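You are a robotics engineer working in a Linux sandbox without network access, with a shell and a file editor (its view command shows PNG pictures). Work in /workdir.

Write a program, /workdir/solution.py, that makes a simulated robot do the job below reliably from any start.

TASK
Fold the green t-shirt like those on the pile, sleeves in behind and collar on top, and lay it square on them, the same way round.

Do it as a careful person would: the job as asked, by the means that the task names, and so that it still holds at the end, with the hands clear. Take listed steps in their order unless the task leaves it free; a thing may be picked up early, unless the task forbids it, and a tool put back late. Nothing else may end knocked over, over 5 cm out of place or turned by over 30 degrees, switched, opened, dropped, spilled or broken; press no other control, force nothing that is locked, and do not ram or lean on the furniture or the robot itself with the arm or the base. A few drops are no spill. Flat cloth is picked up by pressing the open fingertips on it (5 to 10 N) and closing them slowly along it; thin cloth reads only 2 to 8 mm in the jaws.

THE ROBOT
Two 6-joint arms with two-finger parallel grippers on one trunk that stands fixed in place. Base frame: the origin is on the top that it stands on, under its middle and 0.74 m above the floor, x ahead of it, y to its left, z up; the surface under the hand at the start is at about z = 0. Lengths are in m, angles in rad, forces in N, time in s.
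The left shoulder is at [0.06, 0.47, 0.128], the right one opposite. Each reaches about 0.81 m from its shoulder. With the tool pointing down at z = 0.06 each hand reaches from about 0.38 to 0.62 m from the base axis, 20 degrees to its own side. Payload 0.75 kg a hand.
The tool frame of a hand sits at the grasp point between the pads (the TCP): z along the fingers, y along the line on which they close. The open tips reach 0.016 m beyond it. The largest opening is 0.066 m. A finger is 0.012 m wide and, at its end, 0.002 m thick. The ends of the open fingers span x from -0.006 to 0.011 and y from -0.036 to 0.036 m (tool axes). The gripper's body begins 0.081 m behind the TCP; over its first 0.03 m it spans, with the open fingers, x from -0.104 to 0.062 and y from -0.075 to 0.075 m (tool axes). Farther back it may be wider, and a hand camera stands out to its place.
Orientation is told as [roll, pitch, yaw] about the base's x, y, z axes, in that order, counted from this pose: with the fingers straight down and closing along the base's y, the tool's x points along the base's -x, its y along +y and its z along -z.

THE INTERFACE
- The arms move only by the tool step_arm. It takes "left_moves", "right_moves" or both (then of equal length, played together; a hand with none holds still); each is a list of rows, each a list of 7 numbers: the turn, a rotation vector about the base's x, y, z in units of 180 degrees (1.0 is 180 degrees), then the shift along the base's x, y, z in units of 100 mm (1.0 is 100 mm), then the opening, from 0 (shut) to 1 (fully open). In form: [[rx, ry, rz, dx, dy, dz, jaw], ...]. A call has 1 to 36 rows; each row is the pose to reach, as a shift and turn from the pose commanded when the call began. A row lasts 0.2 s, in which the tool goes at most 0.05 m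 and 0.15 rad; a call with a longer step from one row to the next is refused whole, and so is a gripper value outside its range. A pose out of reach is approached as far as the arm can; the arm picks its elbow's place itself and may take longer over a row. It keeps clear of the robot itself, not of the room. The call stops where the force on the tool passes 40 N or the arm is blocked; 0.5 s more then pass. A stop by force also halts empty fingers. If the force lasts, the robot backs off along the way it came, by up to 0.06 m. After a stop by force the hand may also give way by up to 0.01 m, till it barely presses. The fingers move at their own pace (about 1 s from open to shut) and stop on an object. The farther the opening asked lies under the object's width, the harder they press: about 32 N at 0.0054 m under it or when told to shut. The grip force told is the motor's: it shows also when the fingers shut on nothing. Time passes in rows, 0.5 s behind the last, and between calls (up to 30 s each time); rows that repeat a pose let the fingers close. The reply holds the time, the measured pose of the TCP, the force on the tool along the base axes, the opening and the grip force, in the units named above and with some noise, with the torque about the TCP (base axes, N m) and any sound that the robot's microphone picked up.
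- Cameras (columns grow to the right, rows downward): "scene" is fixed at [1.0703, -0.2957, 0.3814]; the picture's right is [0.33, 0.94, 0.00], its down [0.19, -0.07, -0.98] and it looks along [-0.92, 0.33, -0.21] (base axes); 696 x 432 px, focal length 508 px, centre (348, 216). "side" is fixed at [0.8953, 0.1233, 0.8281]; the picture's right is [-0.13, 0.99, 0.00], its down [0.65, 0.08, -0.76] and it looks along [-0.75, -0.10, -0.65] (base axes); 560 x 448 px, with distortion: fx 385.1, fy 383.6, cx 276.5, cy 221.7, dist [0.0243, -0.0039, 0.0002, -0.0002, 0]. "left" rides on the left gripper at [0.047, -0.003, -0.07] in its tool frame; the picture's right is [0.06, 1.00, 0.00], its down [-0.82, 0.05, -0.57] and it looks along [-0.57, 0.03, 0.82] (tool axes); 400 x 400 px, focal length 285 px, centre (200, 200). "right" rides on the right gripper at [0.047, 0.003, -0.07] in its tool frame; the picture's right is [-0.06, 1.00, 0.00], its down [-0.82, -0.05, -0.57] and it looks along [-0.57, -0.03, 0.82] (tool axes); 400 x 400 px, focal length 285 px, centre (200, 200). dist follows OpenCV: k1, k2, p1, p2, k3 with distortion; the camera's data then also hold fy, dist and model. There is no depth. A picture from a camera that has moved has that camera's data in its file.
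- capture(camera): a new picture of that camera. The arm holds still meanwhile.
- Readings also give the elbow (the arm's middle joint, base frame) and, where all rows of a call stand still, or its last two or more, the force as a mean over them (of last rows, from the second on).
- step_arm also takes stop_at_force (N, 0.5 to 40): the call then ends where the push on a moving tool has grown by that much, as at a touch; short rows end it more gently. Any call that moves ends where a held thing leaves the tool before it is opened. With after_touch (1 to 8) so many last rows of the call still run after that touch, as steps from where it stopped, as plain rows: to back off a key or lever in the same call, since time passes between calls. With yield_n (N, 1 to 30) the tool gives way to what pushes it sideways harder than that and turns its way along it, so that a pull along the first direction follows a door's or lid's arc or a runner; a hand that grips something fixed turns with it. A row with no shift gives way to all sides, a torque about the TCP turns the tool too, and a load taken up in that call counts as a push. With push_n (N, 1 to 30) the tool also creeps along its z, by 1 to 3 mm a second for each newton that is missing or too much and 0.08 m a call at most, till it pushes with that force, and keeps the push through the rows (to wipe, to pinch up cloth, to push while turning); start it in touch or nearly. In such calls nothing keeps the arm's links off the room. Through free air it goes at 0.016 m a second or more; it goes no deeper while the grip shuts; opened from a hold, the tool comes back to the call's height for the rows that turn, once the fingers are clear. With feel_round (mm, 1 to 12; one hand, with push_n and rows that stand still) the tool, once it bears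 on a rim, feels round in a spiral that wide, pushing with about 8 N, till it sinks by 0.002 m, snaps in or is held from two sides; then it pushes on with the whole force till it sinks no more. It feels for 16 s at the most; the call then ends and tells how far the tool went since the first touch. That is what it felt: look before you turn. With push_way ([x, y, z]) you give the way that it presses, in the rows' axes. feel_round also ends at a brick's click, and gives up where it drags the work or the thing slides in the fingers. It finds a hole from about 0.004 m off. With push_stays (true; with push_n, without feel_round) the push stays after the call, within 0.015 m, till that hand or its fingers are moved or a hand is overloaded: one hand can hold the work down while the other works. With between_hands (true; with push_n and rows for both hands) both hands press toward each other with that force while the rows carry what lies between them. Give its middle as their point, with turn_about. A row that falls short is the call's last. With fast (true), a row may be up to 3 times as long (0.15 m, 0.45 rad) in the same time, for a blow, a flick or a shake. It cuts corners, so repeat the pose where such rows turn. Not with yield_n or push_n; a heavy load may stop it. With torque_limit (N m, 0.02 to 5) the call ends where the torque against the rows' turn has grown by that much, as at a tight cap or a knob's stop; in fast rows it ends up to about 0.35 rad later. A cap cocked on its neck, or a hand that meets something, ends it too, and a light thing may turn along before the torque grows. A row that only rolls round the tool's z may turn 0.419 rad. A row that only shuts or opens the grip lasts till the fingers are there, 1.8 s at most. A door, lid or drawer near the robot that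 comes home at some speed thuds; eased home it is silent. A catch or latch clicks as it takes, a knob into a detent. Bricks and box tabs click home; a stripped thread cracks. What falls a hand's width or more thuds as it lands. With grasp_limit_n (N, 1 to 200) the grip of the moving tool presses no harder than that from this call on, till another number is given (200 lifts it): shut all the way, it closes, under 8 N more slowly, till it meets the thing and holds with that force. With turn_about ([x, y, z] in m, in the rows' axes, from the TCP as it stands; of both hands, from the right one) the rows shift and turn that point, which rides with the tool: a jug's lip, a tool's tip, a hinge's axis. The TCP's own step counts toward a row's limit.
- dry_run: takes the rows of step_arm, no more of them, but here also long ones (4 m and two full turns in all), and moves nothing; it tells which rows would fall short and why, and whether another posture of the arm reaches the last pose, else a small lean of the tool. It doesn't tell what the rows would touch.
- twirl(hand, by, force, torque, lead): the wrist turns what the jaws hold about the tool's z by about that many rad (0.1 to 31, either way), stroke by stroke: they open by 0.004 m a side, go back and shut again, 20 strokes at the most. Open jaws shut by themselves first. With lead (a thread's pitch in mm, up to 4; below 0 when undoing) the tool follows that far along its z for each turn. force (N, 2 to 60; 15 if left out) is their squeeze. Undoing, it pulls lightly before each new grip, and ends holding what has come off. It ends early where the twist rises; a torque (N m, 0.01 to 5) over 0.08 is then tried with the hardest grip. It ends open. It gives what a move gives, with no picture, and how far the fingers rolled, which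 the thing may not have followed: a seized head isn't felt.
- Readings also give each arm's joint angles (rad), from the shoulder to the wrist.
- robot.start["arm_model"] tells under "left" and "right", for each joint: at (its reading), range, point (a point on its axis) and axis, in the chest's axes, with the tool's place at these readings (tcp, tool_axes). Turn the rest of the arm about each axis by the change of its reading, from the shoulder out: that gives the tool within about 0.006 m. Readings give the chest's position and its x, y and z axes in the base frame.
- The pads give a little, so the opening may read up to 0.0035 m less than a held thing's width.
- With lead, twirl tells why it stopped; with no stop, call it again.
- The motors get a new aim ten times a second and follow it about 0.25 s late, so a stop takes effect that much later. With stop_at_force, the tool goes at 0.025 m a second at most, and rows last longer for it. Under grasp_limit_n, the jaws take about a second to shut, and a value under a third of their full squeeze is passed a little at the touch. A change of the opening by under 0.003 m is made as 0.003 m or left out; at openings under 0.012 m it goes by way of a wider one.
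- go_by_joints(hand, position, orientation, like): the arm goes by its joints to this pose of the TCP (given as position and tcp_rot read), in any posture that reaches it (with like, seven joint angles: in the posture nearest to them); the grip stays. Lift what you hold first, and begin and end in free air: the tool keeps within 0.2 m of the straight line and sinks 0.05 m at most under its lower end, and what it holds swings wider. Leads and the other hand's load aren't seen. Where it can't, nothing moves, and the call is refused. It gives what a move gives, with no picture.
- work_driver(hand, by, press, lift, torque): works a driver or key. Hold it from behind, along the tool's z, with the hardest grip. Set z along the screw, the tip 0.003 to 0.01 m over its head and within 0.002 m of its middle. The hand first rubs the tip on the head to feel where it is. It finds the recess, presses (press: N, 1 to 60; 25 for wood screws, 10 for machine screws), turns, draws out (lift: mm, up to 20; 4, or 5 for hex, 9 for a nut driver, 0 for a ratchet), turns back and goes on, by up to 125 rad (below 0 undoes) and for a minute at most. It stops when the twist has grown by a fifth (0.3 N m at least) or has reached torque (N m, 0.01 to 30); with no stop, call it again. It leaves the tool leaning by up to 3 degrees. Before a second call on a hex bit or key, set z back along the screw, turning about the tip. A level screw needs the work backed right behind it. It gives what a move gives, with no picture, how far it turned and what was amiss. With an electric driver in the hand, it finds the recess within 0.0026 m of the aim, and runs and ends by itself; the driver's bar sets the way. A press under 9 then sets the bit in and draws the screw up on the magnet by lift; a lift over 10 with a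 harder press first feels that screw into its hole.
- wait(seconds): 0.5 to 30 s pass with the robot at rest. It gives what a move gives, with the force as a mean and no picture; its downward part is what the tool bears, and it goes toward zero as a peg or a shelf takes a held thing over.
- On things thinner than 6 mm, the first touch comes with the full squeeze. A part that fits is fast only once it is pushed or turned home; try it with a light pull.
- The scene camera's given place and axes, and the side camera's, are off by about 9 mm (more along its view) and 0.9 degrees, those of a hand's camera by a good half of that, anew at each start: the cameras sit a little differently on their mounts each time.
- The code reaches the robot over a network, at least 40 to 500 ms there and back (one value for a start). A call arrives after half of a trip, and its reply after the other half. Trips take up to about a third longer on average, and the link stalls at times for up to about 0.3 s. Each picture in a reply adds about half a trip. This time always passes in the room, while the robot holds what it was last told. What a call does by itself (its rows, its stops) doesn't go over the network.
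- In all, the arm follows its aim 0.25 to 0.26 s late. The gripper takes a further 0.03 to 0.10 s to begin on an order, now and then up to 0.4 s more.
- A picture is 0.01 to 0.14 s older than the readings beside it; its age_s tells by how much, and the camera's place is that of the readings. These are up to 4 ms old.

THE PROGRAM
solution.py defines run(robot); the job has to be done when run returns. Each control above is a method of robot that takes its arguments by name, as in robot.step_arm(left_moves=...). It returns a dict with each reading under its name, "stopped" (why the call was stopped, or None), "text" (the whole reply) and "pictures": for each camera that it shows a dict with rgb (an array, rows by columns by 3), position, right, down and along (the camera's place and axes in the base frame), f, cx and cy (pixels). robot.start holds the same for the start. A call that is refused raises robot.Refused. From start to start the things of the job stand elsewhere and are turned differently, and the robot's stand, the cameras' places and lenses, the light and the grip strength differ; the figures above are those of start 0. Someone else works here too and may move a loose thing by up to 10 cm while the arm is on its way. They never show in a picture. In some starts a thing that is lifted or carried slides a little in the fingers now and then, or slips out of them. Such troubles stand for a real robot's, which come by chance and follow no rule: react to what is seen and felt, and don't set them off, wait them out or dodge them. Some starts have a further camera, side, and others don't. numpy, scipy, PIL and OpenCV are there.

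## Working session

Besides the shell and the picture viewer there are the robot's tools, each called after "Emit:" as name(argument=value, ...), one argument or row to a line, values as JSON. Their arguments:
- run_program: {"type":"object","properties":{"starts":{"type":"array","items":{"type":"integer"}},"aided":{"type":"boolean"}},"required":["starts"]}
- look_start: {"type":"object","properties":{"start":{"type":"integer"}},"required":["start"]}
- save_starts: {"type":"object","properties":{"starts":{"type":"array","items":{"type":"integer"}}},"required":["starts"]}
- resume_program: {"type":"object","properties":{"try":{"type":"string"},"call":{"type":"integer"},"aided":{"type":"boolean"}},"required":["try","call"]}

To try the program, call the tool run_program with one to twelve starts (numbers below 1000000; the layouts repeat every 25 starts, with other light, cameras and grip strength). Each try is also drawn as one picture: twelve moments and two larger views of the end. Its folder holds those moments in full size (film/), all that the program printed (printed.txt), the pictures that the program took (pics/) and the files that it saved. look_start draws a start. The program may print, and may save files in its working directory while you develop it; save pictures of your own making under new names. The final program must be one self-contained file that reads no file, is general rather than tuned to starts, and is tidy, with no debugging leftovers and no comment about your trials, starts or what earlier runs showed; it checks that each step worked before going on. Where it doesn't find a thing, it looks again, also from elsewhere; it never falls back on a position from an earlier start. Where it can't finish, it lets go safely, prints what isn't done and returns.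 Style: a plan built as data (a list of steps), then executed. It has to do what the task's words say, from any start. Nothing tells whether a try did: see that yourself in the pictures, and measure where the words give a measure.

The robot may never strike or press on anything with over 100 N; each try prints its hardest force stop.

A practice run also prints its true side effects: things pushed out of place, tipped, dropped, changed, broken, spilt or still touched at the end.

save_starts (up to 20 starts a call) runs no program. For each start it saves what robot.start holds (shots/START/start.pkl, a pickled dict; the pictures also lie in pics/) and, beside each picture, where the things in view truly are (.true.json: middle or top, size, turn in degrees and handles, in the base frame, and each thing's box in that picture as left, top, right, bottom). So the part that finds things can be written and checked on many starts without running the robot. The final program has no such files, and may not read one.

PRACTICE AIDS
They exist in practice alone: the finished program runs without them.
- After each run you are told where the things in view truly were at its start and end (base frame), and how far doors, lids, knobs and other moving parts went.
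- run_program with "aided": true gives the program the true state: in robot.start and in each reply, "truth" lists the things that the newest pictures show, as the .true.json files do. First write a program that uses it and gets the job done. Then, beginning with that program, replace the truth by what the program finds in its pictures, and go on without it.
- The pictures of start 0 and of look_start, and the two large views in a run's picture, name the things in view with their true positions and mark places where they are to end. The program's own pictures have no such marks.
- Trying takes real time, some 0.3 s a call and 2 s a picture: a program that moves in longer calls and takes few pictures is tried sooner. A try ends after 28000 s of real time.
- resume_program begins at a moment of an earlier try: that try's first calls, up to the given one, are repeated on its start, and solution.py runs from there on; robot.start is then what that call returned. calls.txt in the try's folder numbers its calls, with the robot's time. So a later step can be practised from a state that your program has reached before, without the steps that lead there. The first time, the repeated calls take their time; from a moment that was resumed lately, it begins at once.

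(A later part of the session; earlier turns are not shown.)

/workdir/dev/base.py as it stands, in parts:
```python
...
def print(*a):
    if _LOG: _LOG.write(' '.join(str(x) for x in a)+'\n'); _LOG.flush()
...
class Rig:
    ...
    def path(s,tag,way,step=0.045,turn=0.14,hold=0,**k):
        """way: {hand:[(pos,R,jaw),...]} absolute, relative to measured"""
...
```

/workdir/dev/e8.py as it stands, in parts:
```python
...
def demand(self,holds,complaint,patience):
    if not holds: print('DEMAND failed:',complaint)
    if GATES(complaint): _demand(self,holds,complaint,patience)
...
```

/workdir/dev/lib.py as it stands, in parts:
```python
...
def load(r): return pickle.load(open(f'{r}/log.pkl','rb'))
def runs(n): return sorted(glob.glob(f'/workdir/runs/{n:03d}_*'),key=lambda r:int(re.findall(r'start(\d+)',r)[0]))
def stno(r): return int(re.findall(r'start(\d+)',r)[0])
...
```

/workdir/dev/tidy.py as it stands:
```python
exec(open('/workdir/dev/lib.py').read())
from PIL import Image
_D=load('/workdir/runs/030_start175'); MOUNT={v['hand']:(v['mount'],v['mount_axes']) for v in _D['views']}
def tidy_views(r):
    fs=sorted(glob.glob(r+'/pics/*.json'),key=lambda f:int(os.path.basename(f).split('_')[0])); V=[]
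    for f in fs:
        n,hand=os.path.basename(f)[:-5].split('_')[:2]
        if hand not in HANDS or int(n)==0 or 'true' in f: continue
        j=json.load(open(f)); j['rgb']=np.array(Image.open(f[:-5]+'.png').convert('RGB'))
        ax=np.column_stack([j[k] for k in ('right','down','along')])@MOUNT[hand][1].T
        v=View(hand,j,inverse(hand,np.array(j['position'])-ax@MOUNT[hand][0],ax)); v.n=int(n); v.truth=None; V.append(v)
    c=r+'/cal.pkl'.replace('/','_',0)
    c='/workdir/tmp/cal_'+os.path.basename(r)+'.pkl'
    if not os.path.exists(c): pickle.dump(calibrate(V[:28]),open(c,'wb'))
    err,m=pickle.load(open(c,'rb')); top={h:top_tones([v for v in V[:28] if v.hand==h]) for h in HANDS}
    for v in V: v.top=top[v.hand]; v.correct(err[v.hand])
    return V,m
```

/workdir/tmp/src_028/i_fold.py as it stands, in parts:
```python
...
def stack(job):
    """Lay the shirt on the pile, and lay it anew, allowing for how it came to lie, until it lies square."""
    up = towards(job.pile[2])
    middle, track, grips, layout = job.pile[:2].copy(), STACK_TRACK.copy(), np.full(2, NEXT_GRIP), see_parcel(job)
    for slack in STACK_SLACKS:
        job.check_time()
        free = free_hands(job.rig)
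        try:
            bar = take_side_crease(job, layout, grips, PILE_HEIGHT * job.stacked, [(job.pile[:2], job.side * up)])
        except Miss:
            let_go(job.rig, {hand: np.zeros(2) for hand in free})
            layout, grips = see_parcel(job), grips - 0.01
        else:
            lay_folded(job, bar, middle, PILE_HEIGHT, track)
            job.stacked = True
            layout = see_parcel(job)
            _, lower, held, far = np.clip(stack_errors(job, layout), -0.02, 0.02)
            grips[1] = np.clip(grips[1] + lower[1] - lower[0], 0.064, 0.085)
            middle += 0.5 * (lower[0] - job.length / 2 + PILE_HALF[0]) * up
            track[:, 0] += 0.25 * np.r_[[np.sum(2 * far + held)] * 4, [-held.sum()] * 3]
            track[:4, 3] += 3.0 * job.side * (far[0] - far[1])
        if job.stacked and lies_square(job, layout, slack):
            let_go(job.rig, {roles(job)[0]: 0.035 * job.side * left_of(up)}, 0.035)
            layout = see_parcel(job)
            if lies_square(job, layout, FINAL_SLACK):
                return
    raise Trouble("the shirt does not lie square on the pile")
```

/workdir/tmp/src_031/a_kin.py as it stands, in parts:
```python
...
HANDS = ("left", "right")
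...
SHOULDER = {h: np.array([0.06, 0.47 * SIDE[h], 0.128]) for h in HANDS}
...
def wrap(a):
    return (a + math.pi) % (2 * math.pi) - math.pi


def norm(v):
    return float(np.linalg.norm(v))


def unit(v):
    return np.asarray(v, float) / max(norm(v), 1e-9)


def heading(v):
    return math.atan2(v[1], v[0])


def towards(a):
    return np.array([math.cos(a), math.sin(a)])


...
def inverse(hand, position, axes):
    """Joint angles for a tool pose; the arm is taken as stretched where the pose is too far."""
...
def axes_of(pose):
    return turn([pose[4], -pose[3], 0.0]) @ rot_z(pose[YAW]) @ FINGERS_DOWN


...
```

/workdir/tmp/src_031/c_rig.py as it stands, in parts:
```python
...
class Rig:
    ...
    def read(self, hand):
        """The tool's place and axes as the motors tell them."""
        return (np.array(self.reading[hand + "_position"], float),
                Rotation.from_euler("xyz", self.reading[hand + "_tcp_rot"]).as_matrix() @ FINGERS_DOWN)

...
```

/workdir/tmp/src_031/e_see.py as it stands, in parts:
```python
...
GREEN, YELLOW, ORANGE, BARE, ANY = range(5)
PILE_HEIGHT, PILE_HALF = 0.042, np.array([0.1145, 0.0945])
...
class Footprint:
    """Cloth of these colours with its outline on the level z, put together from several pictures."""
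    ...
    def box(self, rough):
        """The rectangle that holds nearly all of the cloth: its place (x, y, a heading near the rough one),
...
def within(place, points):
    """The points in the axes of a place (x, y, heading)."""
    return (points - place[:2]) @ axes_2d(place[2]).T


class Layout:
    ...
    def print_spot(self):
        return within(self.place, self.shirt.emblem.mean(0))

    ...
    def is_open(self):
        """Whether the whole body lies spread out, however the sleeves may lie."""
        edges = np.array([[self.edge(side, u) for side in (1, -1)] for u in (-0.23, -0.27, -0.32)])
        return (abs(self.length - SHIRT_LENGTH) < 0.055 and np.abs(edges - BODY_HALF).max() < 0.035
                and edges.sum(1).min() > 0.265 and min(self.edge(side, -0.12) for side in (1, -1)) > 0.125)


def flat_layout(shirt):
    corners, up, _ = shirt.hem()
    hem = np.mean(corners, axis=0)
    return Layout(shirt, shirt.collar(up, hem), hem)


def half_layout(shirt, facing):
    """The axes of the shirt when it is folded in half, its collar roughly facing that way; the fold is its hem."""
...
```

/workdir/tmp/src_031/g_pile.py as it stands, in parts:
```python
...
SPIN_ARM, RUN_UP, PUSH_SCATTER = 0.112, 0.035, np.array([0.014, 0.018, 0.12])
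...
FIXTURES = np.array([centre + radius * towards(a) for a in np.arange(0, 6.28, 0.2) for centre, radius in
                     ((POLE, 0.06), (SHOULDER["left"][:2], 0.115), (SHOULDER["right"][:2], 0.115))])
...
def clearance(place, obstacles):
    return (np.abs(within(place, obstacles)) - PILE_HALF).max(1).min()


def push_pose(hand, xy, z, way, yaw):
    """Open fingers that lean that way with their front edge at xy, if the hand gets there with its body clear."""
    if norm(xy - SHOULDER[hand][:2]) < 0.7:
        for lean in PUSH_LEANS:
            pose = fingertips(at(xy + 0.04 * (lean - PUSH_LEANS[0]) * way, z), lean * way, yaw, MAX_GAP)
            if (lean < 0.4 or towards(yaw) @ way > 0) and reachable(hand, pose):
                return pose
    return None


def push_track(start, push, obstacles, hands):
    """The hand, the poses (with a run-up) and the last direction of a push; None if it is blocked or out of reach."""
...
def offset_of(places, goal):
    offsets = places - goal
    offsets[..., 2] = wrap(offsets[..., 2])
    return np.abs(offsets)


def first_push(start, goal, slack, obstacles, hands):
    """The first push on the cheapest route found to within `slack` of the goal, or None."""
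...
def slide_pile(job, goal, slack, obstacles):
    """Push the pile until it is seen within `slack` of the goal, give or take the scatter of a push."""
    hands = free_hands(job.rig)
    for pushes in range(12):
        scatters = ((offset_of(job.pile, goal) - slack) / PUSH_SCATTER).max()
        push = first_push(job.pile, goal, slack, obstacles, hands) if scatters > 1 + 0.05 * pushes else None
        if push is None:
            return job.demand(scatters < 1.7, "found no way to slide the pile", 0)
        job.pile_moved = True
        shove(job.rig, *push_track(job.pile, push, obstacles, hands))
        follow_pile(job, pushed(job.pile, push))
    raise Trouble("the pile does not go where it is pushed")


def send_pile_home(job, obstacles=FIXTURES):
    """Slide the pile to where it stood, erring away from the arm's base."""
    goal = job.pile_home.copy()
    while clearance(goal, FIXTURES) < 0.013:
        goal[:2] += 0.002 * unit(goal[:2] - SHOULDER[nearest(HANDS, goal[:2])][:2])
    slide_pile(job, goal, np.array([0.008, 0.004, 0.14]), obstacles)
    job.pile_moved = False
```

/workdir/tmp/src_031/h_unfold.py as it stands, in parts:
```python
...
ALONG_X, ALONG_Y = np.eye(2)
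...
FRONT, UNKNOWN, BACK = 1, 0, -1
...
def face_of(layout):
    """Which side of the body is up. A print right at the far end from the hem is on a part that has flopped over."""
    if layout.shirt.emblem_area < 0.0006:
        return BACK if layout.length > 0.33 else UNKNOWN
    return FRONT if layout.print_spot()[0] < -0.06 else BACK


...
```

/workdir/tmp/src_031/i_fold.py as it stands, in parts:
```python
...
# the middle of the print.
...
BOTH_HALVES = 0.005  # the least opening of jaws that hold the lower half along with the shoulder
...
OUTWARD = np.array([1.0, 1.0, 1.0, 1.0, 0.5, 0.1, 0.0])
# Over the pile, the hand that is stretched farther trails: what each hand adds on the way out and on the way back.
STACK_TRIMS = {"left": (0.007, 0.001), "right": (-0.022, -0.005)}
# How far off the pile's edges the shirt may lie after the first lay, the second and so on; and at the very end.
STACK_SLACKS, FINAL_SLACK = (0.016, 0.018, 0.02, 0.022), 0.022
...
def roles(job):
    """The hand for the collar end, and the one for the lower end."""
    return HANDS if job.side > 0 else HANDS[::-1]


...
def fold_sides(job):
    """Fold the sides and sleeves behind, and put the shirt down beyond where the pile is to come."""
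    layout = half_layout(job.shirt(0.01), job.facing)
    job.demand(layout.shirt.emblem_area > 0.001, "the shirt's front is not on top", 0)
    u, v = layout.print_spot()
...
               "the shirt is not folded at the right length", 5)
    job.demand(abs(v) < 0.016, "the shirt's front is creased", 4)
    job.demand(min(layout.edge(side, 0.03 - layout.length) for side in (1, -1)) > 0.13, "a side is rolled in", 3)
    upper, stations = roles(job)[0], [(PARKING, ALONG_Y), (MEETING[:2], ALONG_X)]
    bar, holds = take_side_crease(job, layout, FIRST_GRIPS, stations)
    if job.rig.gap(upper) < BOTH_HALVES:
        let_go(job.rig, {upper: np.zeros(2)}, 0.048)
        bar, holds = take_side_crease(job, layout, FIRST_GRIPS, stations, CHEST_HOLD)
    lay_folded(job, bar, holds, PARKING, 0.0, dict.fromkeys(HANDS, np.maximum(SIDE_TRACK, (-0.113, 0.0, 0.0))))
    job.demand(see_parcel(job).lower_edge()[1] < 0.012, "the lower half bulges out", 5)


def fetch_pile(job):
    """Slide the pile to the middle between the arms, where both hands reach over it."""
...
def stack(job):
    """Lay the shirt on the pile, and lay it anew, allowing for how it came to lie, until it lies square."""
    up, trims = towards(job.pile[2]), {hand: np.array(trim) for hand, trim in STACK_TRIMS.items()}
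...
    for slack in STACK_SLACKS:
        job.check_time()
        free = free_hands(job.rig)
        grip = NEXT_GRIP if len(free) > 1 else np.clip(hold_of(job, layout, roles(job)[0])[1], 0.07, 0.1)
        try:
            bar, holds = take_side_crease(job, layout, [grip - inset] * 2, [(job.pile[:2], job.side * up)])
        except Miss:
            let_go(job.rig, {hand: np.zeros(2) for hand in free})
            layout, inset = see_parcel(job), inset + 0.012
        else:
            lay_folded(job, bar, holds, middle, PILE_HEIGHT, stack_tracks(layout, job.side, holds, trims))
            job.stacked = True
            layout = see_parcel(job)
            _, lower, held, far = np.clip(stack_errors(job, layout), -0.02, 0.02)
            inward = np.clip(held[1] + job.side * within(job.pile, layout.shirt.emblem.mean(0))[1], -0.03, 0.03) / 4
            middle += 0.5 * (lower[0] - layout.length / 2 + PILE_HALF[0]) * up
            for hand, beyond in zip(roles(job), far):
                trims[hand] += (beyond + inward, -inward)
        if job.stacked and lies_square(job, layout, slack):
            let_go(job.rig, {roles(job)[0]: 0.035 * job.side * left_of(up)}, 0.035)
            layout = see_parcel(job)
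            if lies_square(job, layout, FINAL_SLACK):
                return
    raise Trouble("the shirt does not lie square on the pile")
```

View /workdir/tmp/a.jpg

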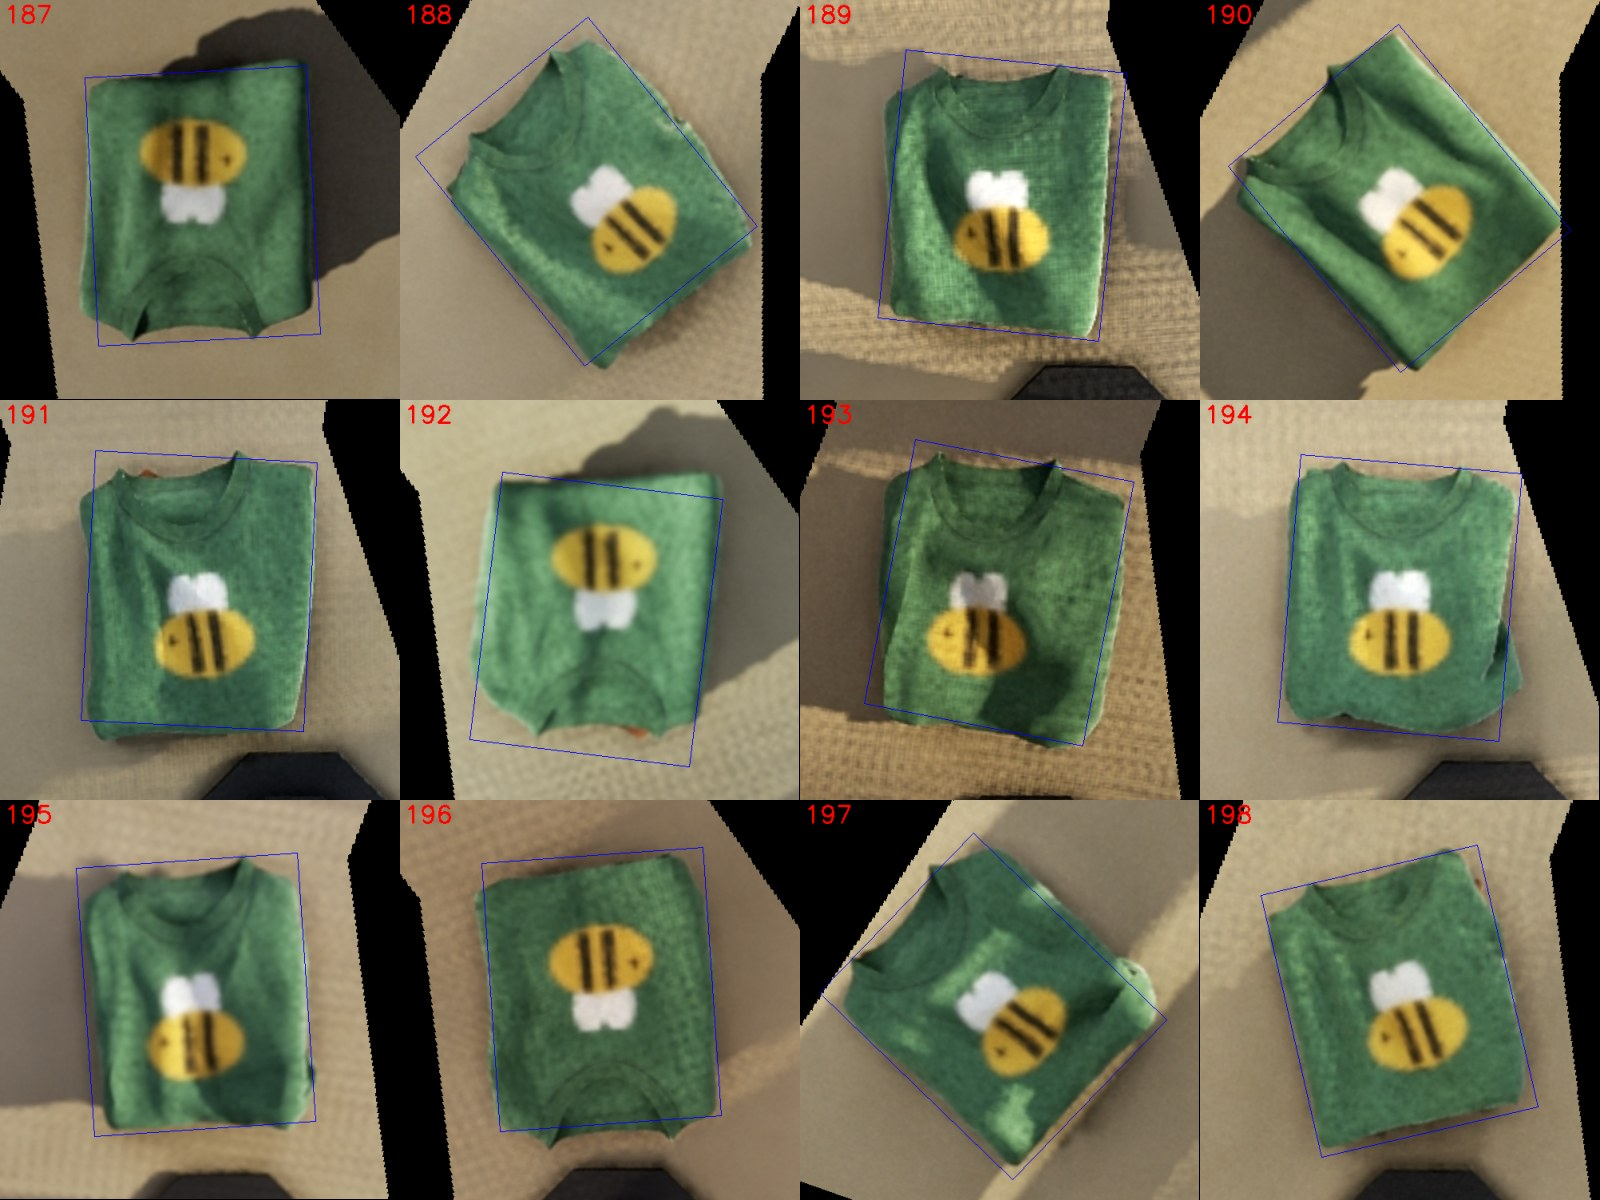

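```bash
cd /workdir; cat > dev/t56.py <<'EOF'
exec(open('/workdir/dev/tidy.py').read())
V,m=tidy_views('/workdir/runs/031_start198')
p=Footprint(V[:28],0.038,(ORANGE,)); home_=p.box(heading(p.centre-p.emblem.mean(0)))[0]; print('home',home_)
goal=home_.copy()
while clearance(goal,FIXTURES)<0.013: goal[:2]+=0.002*unit(goal[:2]-SHOULDER['right'][:2])
for v in V[-9:]:
    f=Footprint([v],0.058,(GREEN,ORANGE)); pl=f.box(0.0)[0]; sl=np.array([0.008,0.004,0.14])
    sc=((offset_of(pl,goal)-sl)/PUSH_SCATTER).max(); print(v.n,v.hand,pl,'scatters %.2f'%sc)
    if sc>1:
        push=first_push(pl,goal,sl,FIXTURES,list(HANDS)); print('   ',push)
        if push:
            h,poses,way=push_track(pl,push,FIXTURES,list(HANDS))
            for q in (poses[0],poses[-1]): print('   ',h,q,'q',inverse(h,q[:3],axes_of(q)),'r %.3f'%norm(q[:2]-SHOULDER[h][:2]))
EOF
python dev/t56.py; grep -h "TEXT" runs/02[5-9]_start*/log.txt runs/030_start*/log.txt | sed 's/[0-9.]\+/N/g' | cut -c1-170 | sort | uniq -c | sort -rn | head -20
```

```text
home [ 0.341 -0.436  0.048]
192 right [0.332 0.02  0.148] scatters 25.13
    Push(inward=4.71238898038469, length=0.23, spin=-0.138)
    left [ 0.32   0.154  0.02   0.041 -0.277 -1.422  0.066] q [-0.805  0.248  2.015 -0.262  0.665  0.806] r 0.409
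    left [ 0.357 -0.114  0.026  0.005 -0.44  -1.56   0.066] q [-1.036  0.979  0.718 -0.246  1.07   0.602] r 0.655
195 left [0.328 0.029 0.14 ] scatters 25.62
    Push(inward=4.71238898038469, length=0.23, spin=0.0)
    left [ 0.309  0.162  0.02   0.039 -0.277 -1.431  0.066] q [-0.809  0.216  2.065 -0.27   0.649  0.82 ] r 0.397
    left [ 0.346 -0.101  0.027  0.039 -0.277 -1.431  0.066] q [-1.076  1.019  0.601 -0.101  1.26   0.374] r 0.639
203 right [ 0.354 -0.195  0.105] scatters 13.15
    Push(inward=4.71238898038469, length=0.2, spin=-0.26)
    right [ 0.357 -0.061  0.02   0.029 -0.278  1.676  0.066] q [ 1.011  0.809  1.027 -0.171  1.528 -0.638] r 0.506
    right [ 0.381 -0.3    0.027 -0.043 -0.277  1.416  0.066] q [ 0.598  0.328  1.858 -0.222  1.159 -0.708] r 0.363
210 right [ 0.395 -0.424  0.253] scatters 3.30
    Push(inward=0.0, length=0.06, spin=0.036)
    right [ 0.25  -0.47   0.02   0.349  0.09   0.253  0.066] q [-0.14  -0.486  2.851  0.308  0.46  -0.648] r 0.190
    right [ 0.341 -0.449  0.027  0.268  0.08   0.289  0.066] q [ 0.022 -0.139  2.503  0.149  0.512 -0.388] r 0.282
219 right [ 0.395 -0.424  0.253] scatters 3.26
    Push(inward=0.0, length=0.06, spin=0.036)
    right [ 0.252 -0.469  0.019  0.426  0.11   0.253  0.066] q [-0.186 -0.512  2.898  0.49   0.395 -0.859] r 0.192
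    right [ 0.341 -0.449  0.027  0.268  0.08   0.289  0.066] q [ 0.021 -0.14   2.504  0.15   0.512 -0.389] r 0.282
229 right [ 0.395 -0.424  0.236] scatters 3.25
    Push(inward=4.71238898038469, length=0.03, spin=-0.09)
    right [ 0.4   -0.285  0.02   0.065 -0.272  1.806  0.066] q [ 0.63   0.358  1.837 -0.294  1.075 -1.019] r 0.387
    right [ 0.423 -0.351  0.027  0.041 -0.277  1.716  0.066] q [ 0.456  0.32   1.87  -0.307  1.059 -1.095] r 0.382
238 right [ 0.395 -0.424  0.262] scatters 3.24
    Push(inward=-3.141592653589793, length=0.0473072937845241, spin=np.float64(-0.013591589669585957))
    right [ 0.544 -0.388  0.02  -0.27  -0.072  0.262  0.066] q [ 0.177  0.802  1.042 -0.023  1.577 -0.081] r 0.491
    right [ 0.465 -0.41   0.027 -0.271 -0.069  0.248  0.066] q [ 0.158  0.512  1.546 -0.025  1.362 -0.081] r 0.409
245 right [ 0.328 -0.446  0.288] scatters 0.84
247 right [ 0.327 -0.446  0.244] scatters 0.47
     16       TEXT ['stopped in row N (right hand): the force on the tool passed its limit at N N (the readings are from after the stop); the commanded pose is now the me']
      6       TEXT ['stopped in row N (right hand): the force on the tool passed its limit at N N (the readings are from after the stop); the commanded pose is now the m']
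      4       TEXT ['stopped in row N (left hand): the force on the tool passed its limit at N N (the readings are from after the stop); the commanded pose is now the me']
      3       TEXT ['right hand out of reach, approached as far as the arm can: row N (row N: joint N at its end (N is at the shoulder); short by N m and N rad)']
      3       TEXT ["left hand out of reach, approached as far as the arm can: row N (row N: the arm can't take that pose from this posture; short by N m and N rad)"]
      2       TEXT ['stopped in row N (right hand): the held thing left the tool; the commanded pose is now the measured one']
      1       TEXT ['stopped in row N (left hand): the held thing left the tool; the commanded pose is now the measured one']
      1       TEXT ['stopped in row N (left hand): the force on the tool passed its limit at N N (the readings are from after the stop); the commanded pose is now the mea']
      1       TEXT ['left hand out of reach, approached as far as the arm can: row N (row N: the arm is stretched; short by N m and N rad)']
      1       TEXT ["right hand out of reach, approached as far as the arm can: row N (row N: the arm can't take that pose from this posture; short by N m and N rad)"]
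```

```bash
cd /workdir; cat > dev/t57.py <<'EOF'
exec(open('/workdir/dev/lib.py').read())
rows=[]
for n in range(20,31):
  for r in runs(n):
    try: txt=open(r+'/log.txt').read()
    except Exception: continue
    for h,lean,a,b in re.findall(r'PUSH (\w+) lean (\S+) \[([^\]]*)\] \[([^\]]*)\]',txt):
        a,b=np.array(a.split(),float),np.array(b.split(),float); rows.append((min(norm(a-SHOULDER[h][:2]),norm(b-SHOULDER[h][:2])),norm(a-SHOULDER[h][:2]),os.path.basename(r),h,lean,a,b))
rows.sort(key=lambda x:x[0]); print(len(rows))
for x in rows[:25]: print('%.3f %.3f'%x[:2],*x[2:])
EOF
python dev/t57.py; python - <<'EOF'
import pickle
d=pickle.load(open('/workdir/shots/0/start.pkl','rb'))
print([j['range'] for j in d['arm_model']['right']['joints']] if 'joints' in d['arm_model']['right'] else d['arm_model']['right'])
EOF
grep -h -B1 "joint . at its end" runs/02[5-9]_start*/log.txt | cut -c1-260; grep -h -A2 "joint . at its end" runs/02[5-9]_start*/log.txt | grep off | cut -c1-200
```

```text
307
0.219 0.219 026_start114 right 0.34 [ 0.274 -0.517] [ 0.283 -0.199]
0.225 0.225 029_start164 right 0.27 [ 0.28  -0.516] [ 0.291 -0.092]
0.228 0.228 026_start114 right 0.35 [ 0.28  -0.412] [ 0.321 -0.1  ]
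0.228 0.228 027_start141 right 0.28 [ 0.284 -0.515] [ 0.299 -0.062]
0.229 0.229 026_start102 right 0.34 [ 0.284 -0.516] [ 0.276 -0.198]
0.229 0.229 030_start177 right 0.27 [ 0.284 -0.516] [ 0.288 -0.091]
0.229 0.229 026_start114 right 0.35 [ 0.287 -0.503] [ 0.29  -0.408]
0.231 0.231 027_start127 right 0.27 [ 0.286 -0.516] [ 0.28  -0.058]
0.232 0.232 029_start166 right 0.27 [ 0.287 -0.518] [ 0.287 -0.091]
0.234 0.234 029_start169 right 0.27 [ 0.29  -0.513] [ 0.294 -0.093]
0.236 0.236 027_start144 right 0.28 [ 0.291 -0.517] [ 0.297 -0.062]
0.238 0.238 026_start102 right 0.35 [ 0.264 -0.348] [ 0.273 -0.171]
0.247 0.247 026_start114 right 0.35 [ 0.304 -0.51 ] [ 0.337 -0.1  ]
0.249 0.463 026_start103 left 0.34 [0.309 0.08 ] [0.295 0.388]
0.257 0.257 029_start167 left 0.27 [0.292 0.36 ] [0.348 0.154]
0.257 0.257 026_start111 left 0.34 [0.285 0.346] [0.346 0.102]
0.261 0.436 030_start175 left 0.28 [0.329 0.127] [0.307 0.387]
0.261 0.261 026_start100 left 0.35 [0.313 0.407] [0.329 0.1  ]
0.262 0.452 027_start126 left 0.28 [0.335 0.111] [0.308 0.386]
0.263 0.263 026_start104 left 0.34 [0.294 0.349] [0.34  0.101]
0.263 0.548 026_start100 left 0.15 [ 0.34  -0.001] [0.311 0.39 ]
0.265 0.265 026_start114 right 0.35 [ 0.32  -0.418] [ 0.338 -0.1  ]
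0.266 0.454 028_start146 left 0.28 [0.328 0.103] [0.311 0.383]
0.270 0.467 030_start176 left 0.28 [0.34  0.096] [0.316 0.385]
0.270 0.362 028_start145 right 0.27 [ 0.355 -0.26 ] [ 0.32  -0.398]
{'at': [0.18204, -0.1391, 0.0, 1.57376, 0.00314, 1.72055, 0.18012], 'range': [[-3.05433, 3.05433], [-1.81514, 1.22173], [0.0, 0.0], [0.03491, 3.10669], [-3.05433, 3.05433], [-1.8326, 2.19911], [-3.05433, 3.05433]], 'point': [[0.06, -0.47, -0.048], [0.06, -0.47, 0.0], [0.06, -0.47, 0.0], [0.0771, -0.4669, 0.3054], [0.272, -0.431, 0.3325], [0.3694, -0.413, 0.3461], [0.368, -0.413, 0.2414]], 'axis': [[0.0, 0.0, 1.0], [-0.181, 0.9835, 0.0], [0.0, 0.0, 0.0], [-0.181, 0.9835, 0.0], [0.9744, 0.1793, 0.1357], [-0.1814, 0.9834, 0.003], [-0.0139, 0.0005, -0.9999]], 'slides': [False, False, False, False, False, False, False], 'tcp': [0.3667, -0.4129, 0.1464], 'tool_axes': [[-0.9999, -0.0015, 0.0131], [-0.0015, 1.0, 0.0006], [-0.0131, 0.0005, -0.9999]]}
  #21 [239s t=280.4] rows=4 {'fast': True} | r [0.2388, -0.1745, 0.3675] F[-3.3, -2.7, -5.2] gap 0.0659
      TEXT ['right hand out of reach, approached as far as the arm can: row 3 (row 3: joint 5 at its end (1 is at the shoulder); short by 0.008 m and 0.017 rad)']
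--
  #190 [2847s t=400.6] rows=27 {} | l [0.4129, -0.0431, 0.2369] F[-5.7, 5.1, -1.6] gap 0.0034 | r [0.2524, -0.0722, 0.26] F[1.6, 2.0, 1.1] gap 0.0032
      TEXT ['right hand out of reach, approached as far as the arm can: row 10 (row 10: joint 5 at its end (1 is at the shoulder); short by 0.008 m and 0.07 rad)']
--
  #53 [230s t=100.3] rows=4 {'fast': True} | r [0.2381, -0.1713, 0.3686] F[-2.4, -1.9, -4.8] gap 0.0661
      TEXT ['right hand out of reach, approached as far as the arm can: row 3 (row 3: joint 5 at its end (1 is at the shoulder); short by 0.008 m and 0.017 rad)']
       off(mm) r [  2. -11.  -2.] aim [ 0.236 -0.15   0.373 -0.38   0.185  0.36   0.066]
       off(mm) l [  16. -141.  158.] aim [ 0.401  0.1    0.077 -0.103 -0.319  0.147  0.   ] r [  26. -134.  177.] aim [ 0.228  0.073  0.076  0.418 -0.158  0.075  0.   ]
       off(mm) r [  0. -11.   0.] aim [ 0.236 -0.15   0.373 -0.38   0.185  0.36   0.066]
```

```bash
cd /workdir; cat > dev/t58.py <<'EOF'
exec(open('/workdir/dev/tidy.py').read())
for r in runs(int(sys.argv[1])):
    V,m=tidy_views(r); out=[]; flat=None
    for a,b in zip(V[28:],V[29:]):
        if b.n-a.n==1 and a.hand=='left' and b.hand=='right':
            f=Footprint([a,b],0.01)
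            if not f.found or f.emblem_area<0.001: continue
            l=flat_layout(f)
            if l.is_open() and face_of(l)==FRONT: flat=l; out=['flat L %.3f bee %s up %.1f'%(l.length,(l.print_spot()*1000).round(0),l.up[0])]
            elif flat is not None and 0.06<f.area<0.085:
                h=half_layout(f,ALONG_X*np.sign(flat.up[0])); nxt=[v.n for v in V if v.n>b.n][0]; out.append('half L %.3f bee %s calls %d'%(h.length,(h.print_spot()*1000).round(0),nxt-b.n)); flat=None
    print(r[-3:],*out)
EOF
python dev/t58.py 31
```

```text
187 flat L 0.412 bee [-155.    4.] up -1.0 half L 0.224 bee [-156.    2.] calls 12
188
189 flat L 0.373 bee [-140.   11.] up 1.0 half L 0.220 bee [-148.    4.] calls 18
190 flat L 0.415 bee [-155.    3.] up -1.0 half L 0.222 bee [-154.    4.] calls 11
191 flat L 0.394 bee [-148.    6.] up -1.0 half L 0.219 bee [-150.    2.] calls 12
192 flat L 0.397 bee [-139.    2.] up 1.0 half L 0.216 bee [-150.   -7.] calls 12
193 flat L 0.401 bee [-151.    3.] up 1.0
194 flat L 0.378 bee [-135.   -7.] up 1.0 half L 0.220 bee [-150.   -6.] calls 12
195 flat L 0.412 bee [-154.    2.] up -1.0 half L 0.218 bee [-154.    4.] calls 12
196 flat L 0.415 bee [-159.    7.] up 1.0 half L 0.226 bee [-158.    7.] calls 18
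197 flat L 0.414 bee [-151.    2.] up -1.0 half L 0.222 bee [-156.    3.] calls 11
198
```

```bash
cd /workdir; cat > dev/t59.py <<'EOF'
exec(open('/workdir/dev/tidy.py').read())
T={187:93,188:-51,189:-96,190:-50,191:-93,192:83,193:-101,194:-95,195:-86,196:94,197:-44,198:-77}
class J: pass
def errs(g,place,side):
    u,v=within(place,g.outline).T*[[1],[side]]
    ends=[[(s*u[np.abs(v-v.mean()-p)<0.008]).max(initial=0)-PILE_HALF[0] for p in (0.05,-0.05)] for s in (1,-1)]
    sides=[[(s*v[np.abs(u-u.mean()-p)<0.008]).max(initial=0)-PILE_HALF[1] for p in (0.07,-0.07)] for s in (1,-1)]
    return np.array(ends+sides).ravel()*1000
A={1:[],-1:[]}
for r in runs(31):
    V,m=tidy_views(r); side=1 if T[stno(r)]<0 else -1
    k=max(k for k in range(29,len(V)) if V[k].n-V[k-1].n==1 and V[k].hand=='right' and V[k-1].hand=='left')
    g=Footprint(V[k-1:k+1],0.058)
    for v in V[k-2::-1]:
        p=Footprint([v],0.038,(ORANGE,))
        if p.found and p.whole and p.area>0.035 and norm(p.centre-g.centre)<0.04: break
    place=p.box(0 if side>0 else math.pi)[0]; e=errs(g,place,side); A[side].append(e)
    last=Footprint(V[-1:],0.058); pl=np.radians(T[stno(r)]+90)
    print(r[-3:],side,'pile n',v.n,'survey',V[k].n,e.round(0),'turn there %.1f'%np.degrees(wrap(g.box(place[2])[0][2]-place[2])),'turn at end %.1f'%np.degrees(wrap(last.box(pl)[0][2]-pl)))
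for s in A: print(s,np.mean(A[s],0).round(1),np.std(A[s],0).round(1))
B={1:[],-1:[]}
for r in runs(30):
    txt=open(r+'/log.txt').read(); e=np.array(re.findall(r'STACKERR \w+ \S+ \[([^\]]*)\]',txt)[-1].split(),float); pl=np.array(re.findall(r'STACKERR.*pile \[([^\]]*)\]',txt)[-1].split(),float)
    sl=re.findall(r'STACKERR.*\n\s*SLABS (.*)',txt)[-1]; sl=eval(sl); side=1 if abs(pl[2])<1 else -1; B[side].append(e)
    print(r[-3:],side,e,'pile est - true',[(((pl[:2]-c[:2])*1000).round(0),round(np.degrees(wrap(pl[2]-np.radians(y+90))),1)) for c,y in sl])
for s in B: print(s,np.mean(B[s],0).round(1),np.std(B[s],0).round(1))
EOF
python dev/t59.py
```

```text
187 -1 pile n 188 survey 208 [-9. -6. -8. -1. 16. -6. -5. 10.] turn there -5.5 turn at end -0.5
188 1 pile n 154 survey 174 [-8.  4. -3. -2. 13.  4. -6. -5.] turn there 2.5 turn at end 1.5
189 1 pile n 162 survey 184 [-10.   6. -15. -16.   8. -11.  -8.  -2.] turn there 5.5 turn at end 6.0
190 1 pile n 212 survey 232 [-8.  3. -2. -6.  7.  0. -4.  2.] turn there 3.0 turn at end 5.0
191 1 pile n 180 survey 200 [-13.   3.  -1.  -6.   8.  -1.  -0.  -5.] turn there 1.5 turn at end 4.5
192 -1 pile n 182 survey 202 [ -3. -16. -17.   4.   7.   5.   3.   3.] turn there 3.5 turn at end 2.5
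193 1 pile n 261 survey 293 [-5. -3. -2. -2. 15. -7.  0.  5.] turn there 6.0 turn at end 6.0
194 1 pile n 184 survey 215 [-8. -1. -8. -6.  4. -3. -3. 15.] turn there 5.5 turn at end 5.0
195 1 pile n 247 survey 289 [ -7.  -5.  -8.  -4.   2.   1. -11.  -1.] turn there -0.5 turn at end 1.5
196 -1 pile n 197 survey 217 [  8.   3. -12.  -7.   2.   1.   2.   5.] turn there 0.0 turn at end 1.0
197 1 pile n 350 survey 369 [-12.  -8.  -4.   9.  -1.   3.   6.   9.] turn there -3.5 turn at end 2.0
198 1 pile n 172 survey 192 [ -6.   2.  -8. -11.   6.   8. -11.  -6.] turn there 2.5 turn at end 3.5
1 [-8.6  0.2 -5.8 -5.   7.  -0.6 -4.1  1.5] [2.5 4.6 4.2 6.5 4.6 5.3 5.3 6.8]
-1 [ -1.4  -6.3 -12.5  -1.4   8.3   0.2   0.2   5.9] [7.  7.7 3.7 4.4 5.6 4.5 3.7 2.6]
175 -1 [  5.  -6.  -7.   2.   6.   9. -13.  -1.] pile est - true []
176 -1 [-11. -16.  -3.   4. -15.  -6.   3.   4.] pile est - true []
177 1 [-16.  -3.  -7. -14.  19.   1.   8.   7.] pile est - true []
178 -1 [ -2.  -3. -12.   2.   4.  -5.   3.   9.] pile est - true []
179 -1 [-9.  0. -4. -5. -3. -2.  1.  5.] pile est - true []
180 -1 [ 3.  4. -1.  3. -2. -3.  1.  9.] pile est - true []
181 -1 [  1.  -9. -23.  -4.  -5.  -1. -17.   0.] pile est - true []
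182 1 [-11.  -4.   4.   9.  -2.  -5.  -1.  -4.] pile est - true []
183 -1 [ -1. -13. -12.  -0.  12.   2.  -8.   4.] pile est - true []
184 -1 [-10. -15.  -5.  -1. -17.  -6.   1.   3.] pile est - true []
185 -1 [-9. -2. -5. -4.  4. -5. -5.  8.] pile est - true []
186 -1 [ -3.   4.  -7.  -6.  10.  -2. -10.   5.] pile est - true []
1 [-13.5  -3.5  -1.5  -2.5   8.5  -2.    3.5   1.5] [ 2.5  0.5  5.5 11.5 10.5  3.   4.5  5.5]
-1 [-3.6 -5.6 -7.9 -0.9 -0.6 -1.9 -4.4  4.6] [5.5 7.1 6.1 3.4 9.3 4.3 6.9 3.3]
```

```bash
cd /workdir; python - <<'EOF'
p='src/i_fold.py'; s=open(p).read()
s=s.replace("= 0.218, np.array([0.072, 0.064]), 0.085","= 0.228, np.array([0.082, 0.074]), 0.095")
s=s.replace("= 0.012, 0.014, 0.035, 0.058","= 0.012, 0.014, 0.052, 0.076")
s=s.replace("0.208 < layout.length < 0.243 and","0.216 < layout.length < 0.25 and")
s=s.replace("job.pile[:2] - 0.005 * up","job.pile[:2] - 0.002 * up")
s=s.replace('''# Over the pile, the hand that is stretched farther trails: what each hand adds on the way out and on the way back.
STACK_TRIMS = {"left": (0.007, 0.001), "right": (-0.022, -0.005)}
''','''# Over the pile, the hand that is stretched farther trails: what each hand adds on the way out and on the way back;
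# and what is added to both at the collar end and at the lower end.
STACK_TRIMS, END_TRIMS = {"left": (0.007, 0.001), "right": (-0.022, -0.005)}, (-0.003, 0.002)
''')
s=s.replace('''    up, trims = towards(job.pile[2]), {hand: np.array(trim) for hand, trim in STACK_TRIMS.items()}
''','''    up = towards(job.pile[2])
    trims = {hand: np.add(STACK_TRIMS[hand], trim) for hand, trim in zip(roles(job), END_TRIMS)}
''')
open(p,'w').write(s)
p='src/g_pile.py'; s=open(p).read()
s=s.replace("    if norm(xy - SHOULDER[hand][:2]) < 0.7:","    if 0.21 < norm(xy - SHOULDER[hand][:2]) < 0.7:")
open(p,'w').write(s)
p='src/e_see.py'; s=open(p).read()
open(p,'w').write(s)
EOF
diff -r src tmp/src_031; cat > dev/t60.py <<'EOF'
exec(open('/workdir/dev/lib.py').read())
import time
rng=np.random.default_rng(int(sys.argv[1]))
homes=[(0.307,0.483,91),(0.293,-0.383,-89),(0.407,0.483,91),(0.559,0.407,46),(0.343,-0.433,-89),(0.549,-0.417,-44)]
class R: aim={h:np.r_[np.zeros(6),0.06] for h in HANDS}
class Jb(Job):
    def __init__(s): s.rig=R(); s.setbacks=0; s.pile_moved=False
def shove(*a): pass
N=[0]
def follow_pile(job,e):
    if e is not job.pile: N[0]+=1; e=e+rng.normal(size=3)*[0.012,0.012,0.1]
    job.pile=e
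for x,y,a in homes:
    res=[]
    for k in range(8):
        j=Jb(); j.pile=np.r_[x,y,wrap(np.radians(a+90))]+rng.normal(size=3)*[0.004,0.004,0.02]; j.side=-np.sign(y); N[0]=0
        R.aim={h:np.r_[np.zeros(6),0.0 if h==roles(j)[0] else 0.06] for h in HANDS}
        try:
            fetch_pile(j); n=N[0]; R.aim={h:np.r_[np.zeros(6),0.06] for h in HANDS}; send_pile_home(j); res.append(f'{n}+{N[0]-n}:{norm((j.pile-j.pile_home)[:2])*1000:.0f}')
        except Trouble as t: res.append(f'FAIL({t},{N[0]},{j.pile})')
    print(x,y,*res,flush=True)
EOF
(OMP_NUM_THREADS=1 timeout 500 python dev/t60.py 1 > tmp/m1.txt &  OMP_NUM_THREADS=1 timeout 500 python dev/t60.py 2 > tmp/m2.txt; wait); cat tmp/m1.txt tmp/m2.txt
```

```text
diff -r src/g_pile.py tmp/src_031/g_pile.py
59c59
<     if 0.21 < norm(xy - SHOULDER[hand][:2]) < 0.7:
---
>     if norm(xy - SHOULDER[hand][:2]) < 0.7:
diff -r src/i_fold.py tmp/src_031/i_fold.py
11,12c11,12
< HALF_LENGTH, UNDER_PRINT, MOST_UNDER_PRINT = 0.228, np.array([0.082, 0.074]), 0.095
< EDGE_HOLD, FOLD_HOLD, SHOULDER_HOLD, CHEST_HOLD = 0.012, 0.014, 0.052, 0.076
---
> HALF_LENGTH, UNDER_PRINT, MOST_UNDER_PRINT = 0.218, np.array([0.072, 0.064]), 0.085
> EDGE_HOLD, FOLD_HOLD, SHOULDER_HOLD, CHEST_HOLD = 0.012, 0.014, 0.035, 0.058
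27,29c27,28
< # Over the pile, the hand that is stretched farther trails: what each hand adds on the way out and on the way back;
< # and what is added to both at the collar end and at the lower end.
< STACK_TRIMS, END_TRIMS = {"left": (0.007, 0.001), "right": (-0.022, -0.005)}, (-0.003, 0.002)
---
> # Over the pile, the hand that is stretched farther trails: what each hand adds on the way out and on the way back.
> STACK_TRIMS = {"left": (0.007, 0.001), "right": (-0.022, -0.005)}
136c135
<     job.demand(0.216 < layout.length < 0.25 and layout.length + u < MOST_UNDER_PRINT,
---
>     job.demand(0.208 < layout.length < 0.243 and layout.length + u < MOST_UNDER_PRINT,
202,204c201,202
<     up = towards(job.pile[2])
<     trims = {hand: np.add(STACK_TRIMS[hand], trim) for hand, trim in zip(roles(job), END_TRIMS)}
<     middle, inset, layout = job.pile[:2] - 0.002 * up, 0.0, see_parcel(job)
---
>     up, trims = towards(job.pile[2]), {hand: np.array(trim) for hand, trim in STACK_TRIMS.items()}
>     middle, inset, layout = job.pile[:2] - 0.005 * up, 0.0, see_parcel(job)
0.307 0.483 1+2:0 1+2:17 1+3:21 1+4:17 1+2:12 1+3:20 1+2:10 1+4:6
0.293 -0.383 1+3:12 1+4:19 1+5:30 1+2:16 1+8:28 1+2:4 1+3:18 1+4:9
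0.407 0.483 2+6:13 2+2:4 2+2:12 2+4:14 2+3:21 2+2:1 4+4:17 2+2:12
0.559 0.407 4+2:6 3+5:8 2+2:3 2+6:11 4+4:27 3+2:17 4+2:18 6+3:8
0.343 -0.433 1+2:14 1+2:11 1+4:17 1+2:20 1+6:26 1+2:17 1+2:6 1+5:15
0.549 -0.417 2+2:12 3+3:19 2+5:22 3+4:16 2+2:4 3+3:20 2+7:19 3+2:11
0.307 0.483 2+2:14 1+2:17 1+3:12 1+2:17 1+2:10 1+2:17 1+2:14 1+2:29
0.293 -0.383 1+3:13 1+2:6 1+2:17 1+4:12 1+2:24 1+2:25 1+3:22 1+2:18
0.407 0.483 2+8:27 2+9:8 FAIL(found no way to slide the pile,4,[ 0.365  0.03  -3.171]) 2+3:11 3+2:11 2+2:31 2+2:7 6+2:25
0.559 0.407 4+2:10 3+1:8 6+2:19 2+2:4 2+2:22 3+2:10 6+2:11 3+6:15
0.343 -0.433 1+3:11 1+2:7 1+2:20 FAIL(the pile does not go where it is pushed,13,[ 0.351 -0.563  0.332]) 1+2:6 1+3:18 1+2:28 1+2:8
0.549 -0.417 3+4:12 3+4:13 1+2:10 3+5:22 4+5:5 2+2:6 2+3:6 3+2:18
```

```bash
cd /workdir; python - <<'EOF'
p='src/g_pile.py'; s=open(p).read()
s=s.replace('job.demand(scatters < 1.7, "found','job.demand(scatters < 1.7 + 0.08 * job.setbacks, "found')
open(p,'w').write(s)
EOF
sed -i '57s/-0.214,0.152/-0.224,0.152/' dev/mock.py; awk 'length>120{print FILENAME": "FNR": "length}' src/*.py; dev/mk.sh dev/e8.py dev/c1.py; for k in 1 2; do OMP_NUM_THREADS=1 timeout 280 python dev/mockrun.py $k | tail -3; grep -n "CREASE\|setback\|CRASH\|not done\|^END\|DEMAND" tmp/log.txt | cut -c1-170 | head -14; done; cp -r src tmp/src_032
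```

```text
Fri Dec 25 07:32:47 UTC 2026
107:CREASE gaps 0.003 0.003 width 0.280 spin 0.00 {'left': np.float64(0.0), 'right': np.float64(0.0)}
131:CREASE gaps 0.003 0.003 width 0.142 spin 1.63 {'left': np.float64(0.16248671888780294), 'right': np.float64(0.36248671888780293)}
145:CREASE gaps 0.003 0.003 width 0.118 spin 1.64 {'left': np.float64(0.27028106008898933), 'right': np.float64(0.47028106008898934)}
193:CREASE gaps 0.003 0.003 width 0.125 spin -1.59 {'left': np.float64(0.2392448971533949), 'right': np.float64(0.4392448971533949)}
220:CREASE gaps 0.003 0.003 width 0.131 spin 0.10 {'left': np.float64(0.2138158577640112), 'right': np.float64(0.2138158577640112)}
247:CREASE gaps 0.003 0.003 width 0.139 spin 0.26 {'left': np.float64(0.17555705124832424), 'right': np.float64(0.17555705124832424)}
274:CREASE gaps 0.003 0.003 width 0.156 spin 0.44 {'left': np.float64(0.15), 'right': np.float64(0.15)}
354:END 309.70000000000005 2.573683738708496
106:CREASE gaps 0.003 0.003 width 0.280 spin 0.00 {'left': np.float64(0.0), 'right': np.float64(0.0)}
130:CREASE gaps 0.003 0.003 width 0.142 spin 1.51 {'left': np.float64(0.16248671888780294), 'right': np.float64(0.36248671888780293)}
144:CREASE gaps 0.003 0.003 width 0.118 spin 1.50 {'left': np.float64(0.27028106008898906), 'right': np.float64(0.47028106008898907)}
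192:CREASE gaps 0.003 0.003 width 0.125 spin -1.59 {'left': np.float64(0.24128705975180506), 'right': np.float64(0.44128705975180504)}
219:CREASE gaps 0.003 0.003 width 0.126 spin -0.13 {'left': np.float64(0.23353716509574288), 'right': np.float64(0.4335371650957429)}
246:CREASE gaps 0.003 0.003 width 0.138 spin -0.34 {'left': np.float64(0.1821790157417306), 'right': np.float64(0.38217901574173063)}
273:CREASE gaps 0.003 0.003 width 0.161 spin -0.53 {'left': np.float64(0.15), 'right': np.float64(0.35)}
355:END 328.90000000000003 2.692270517349243
```

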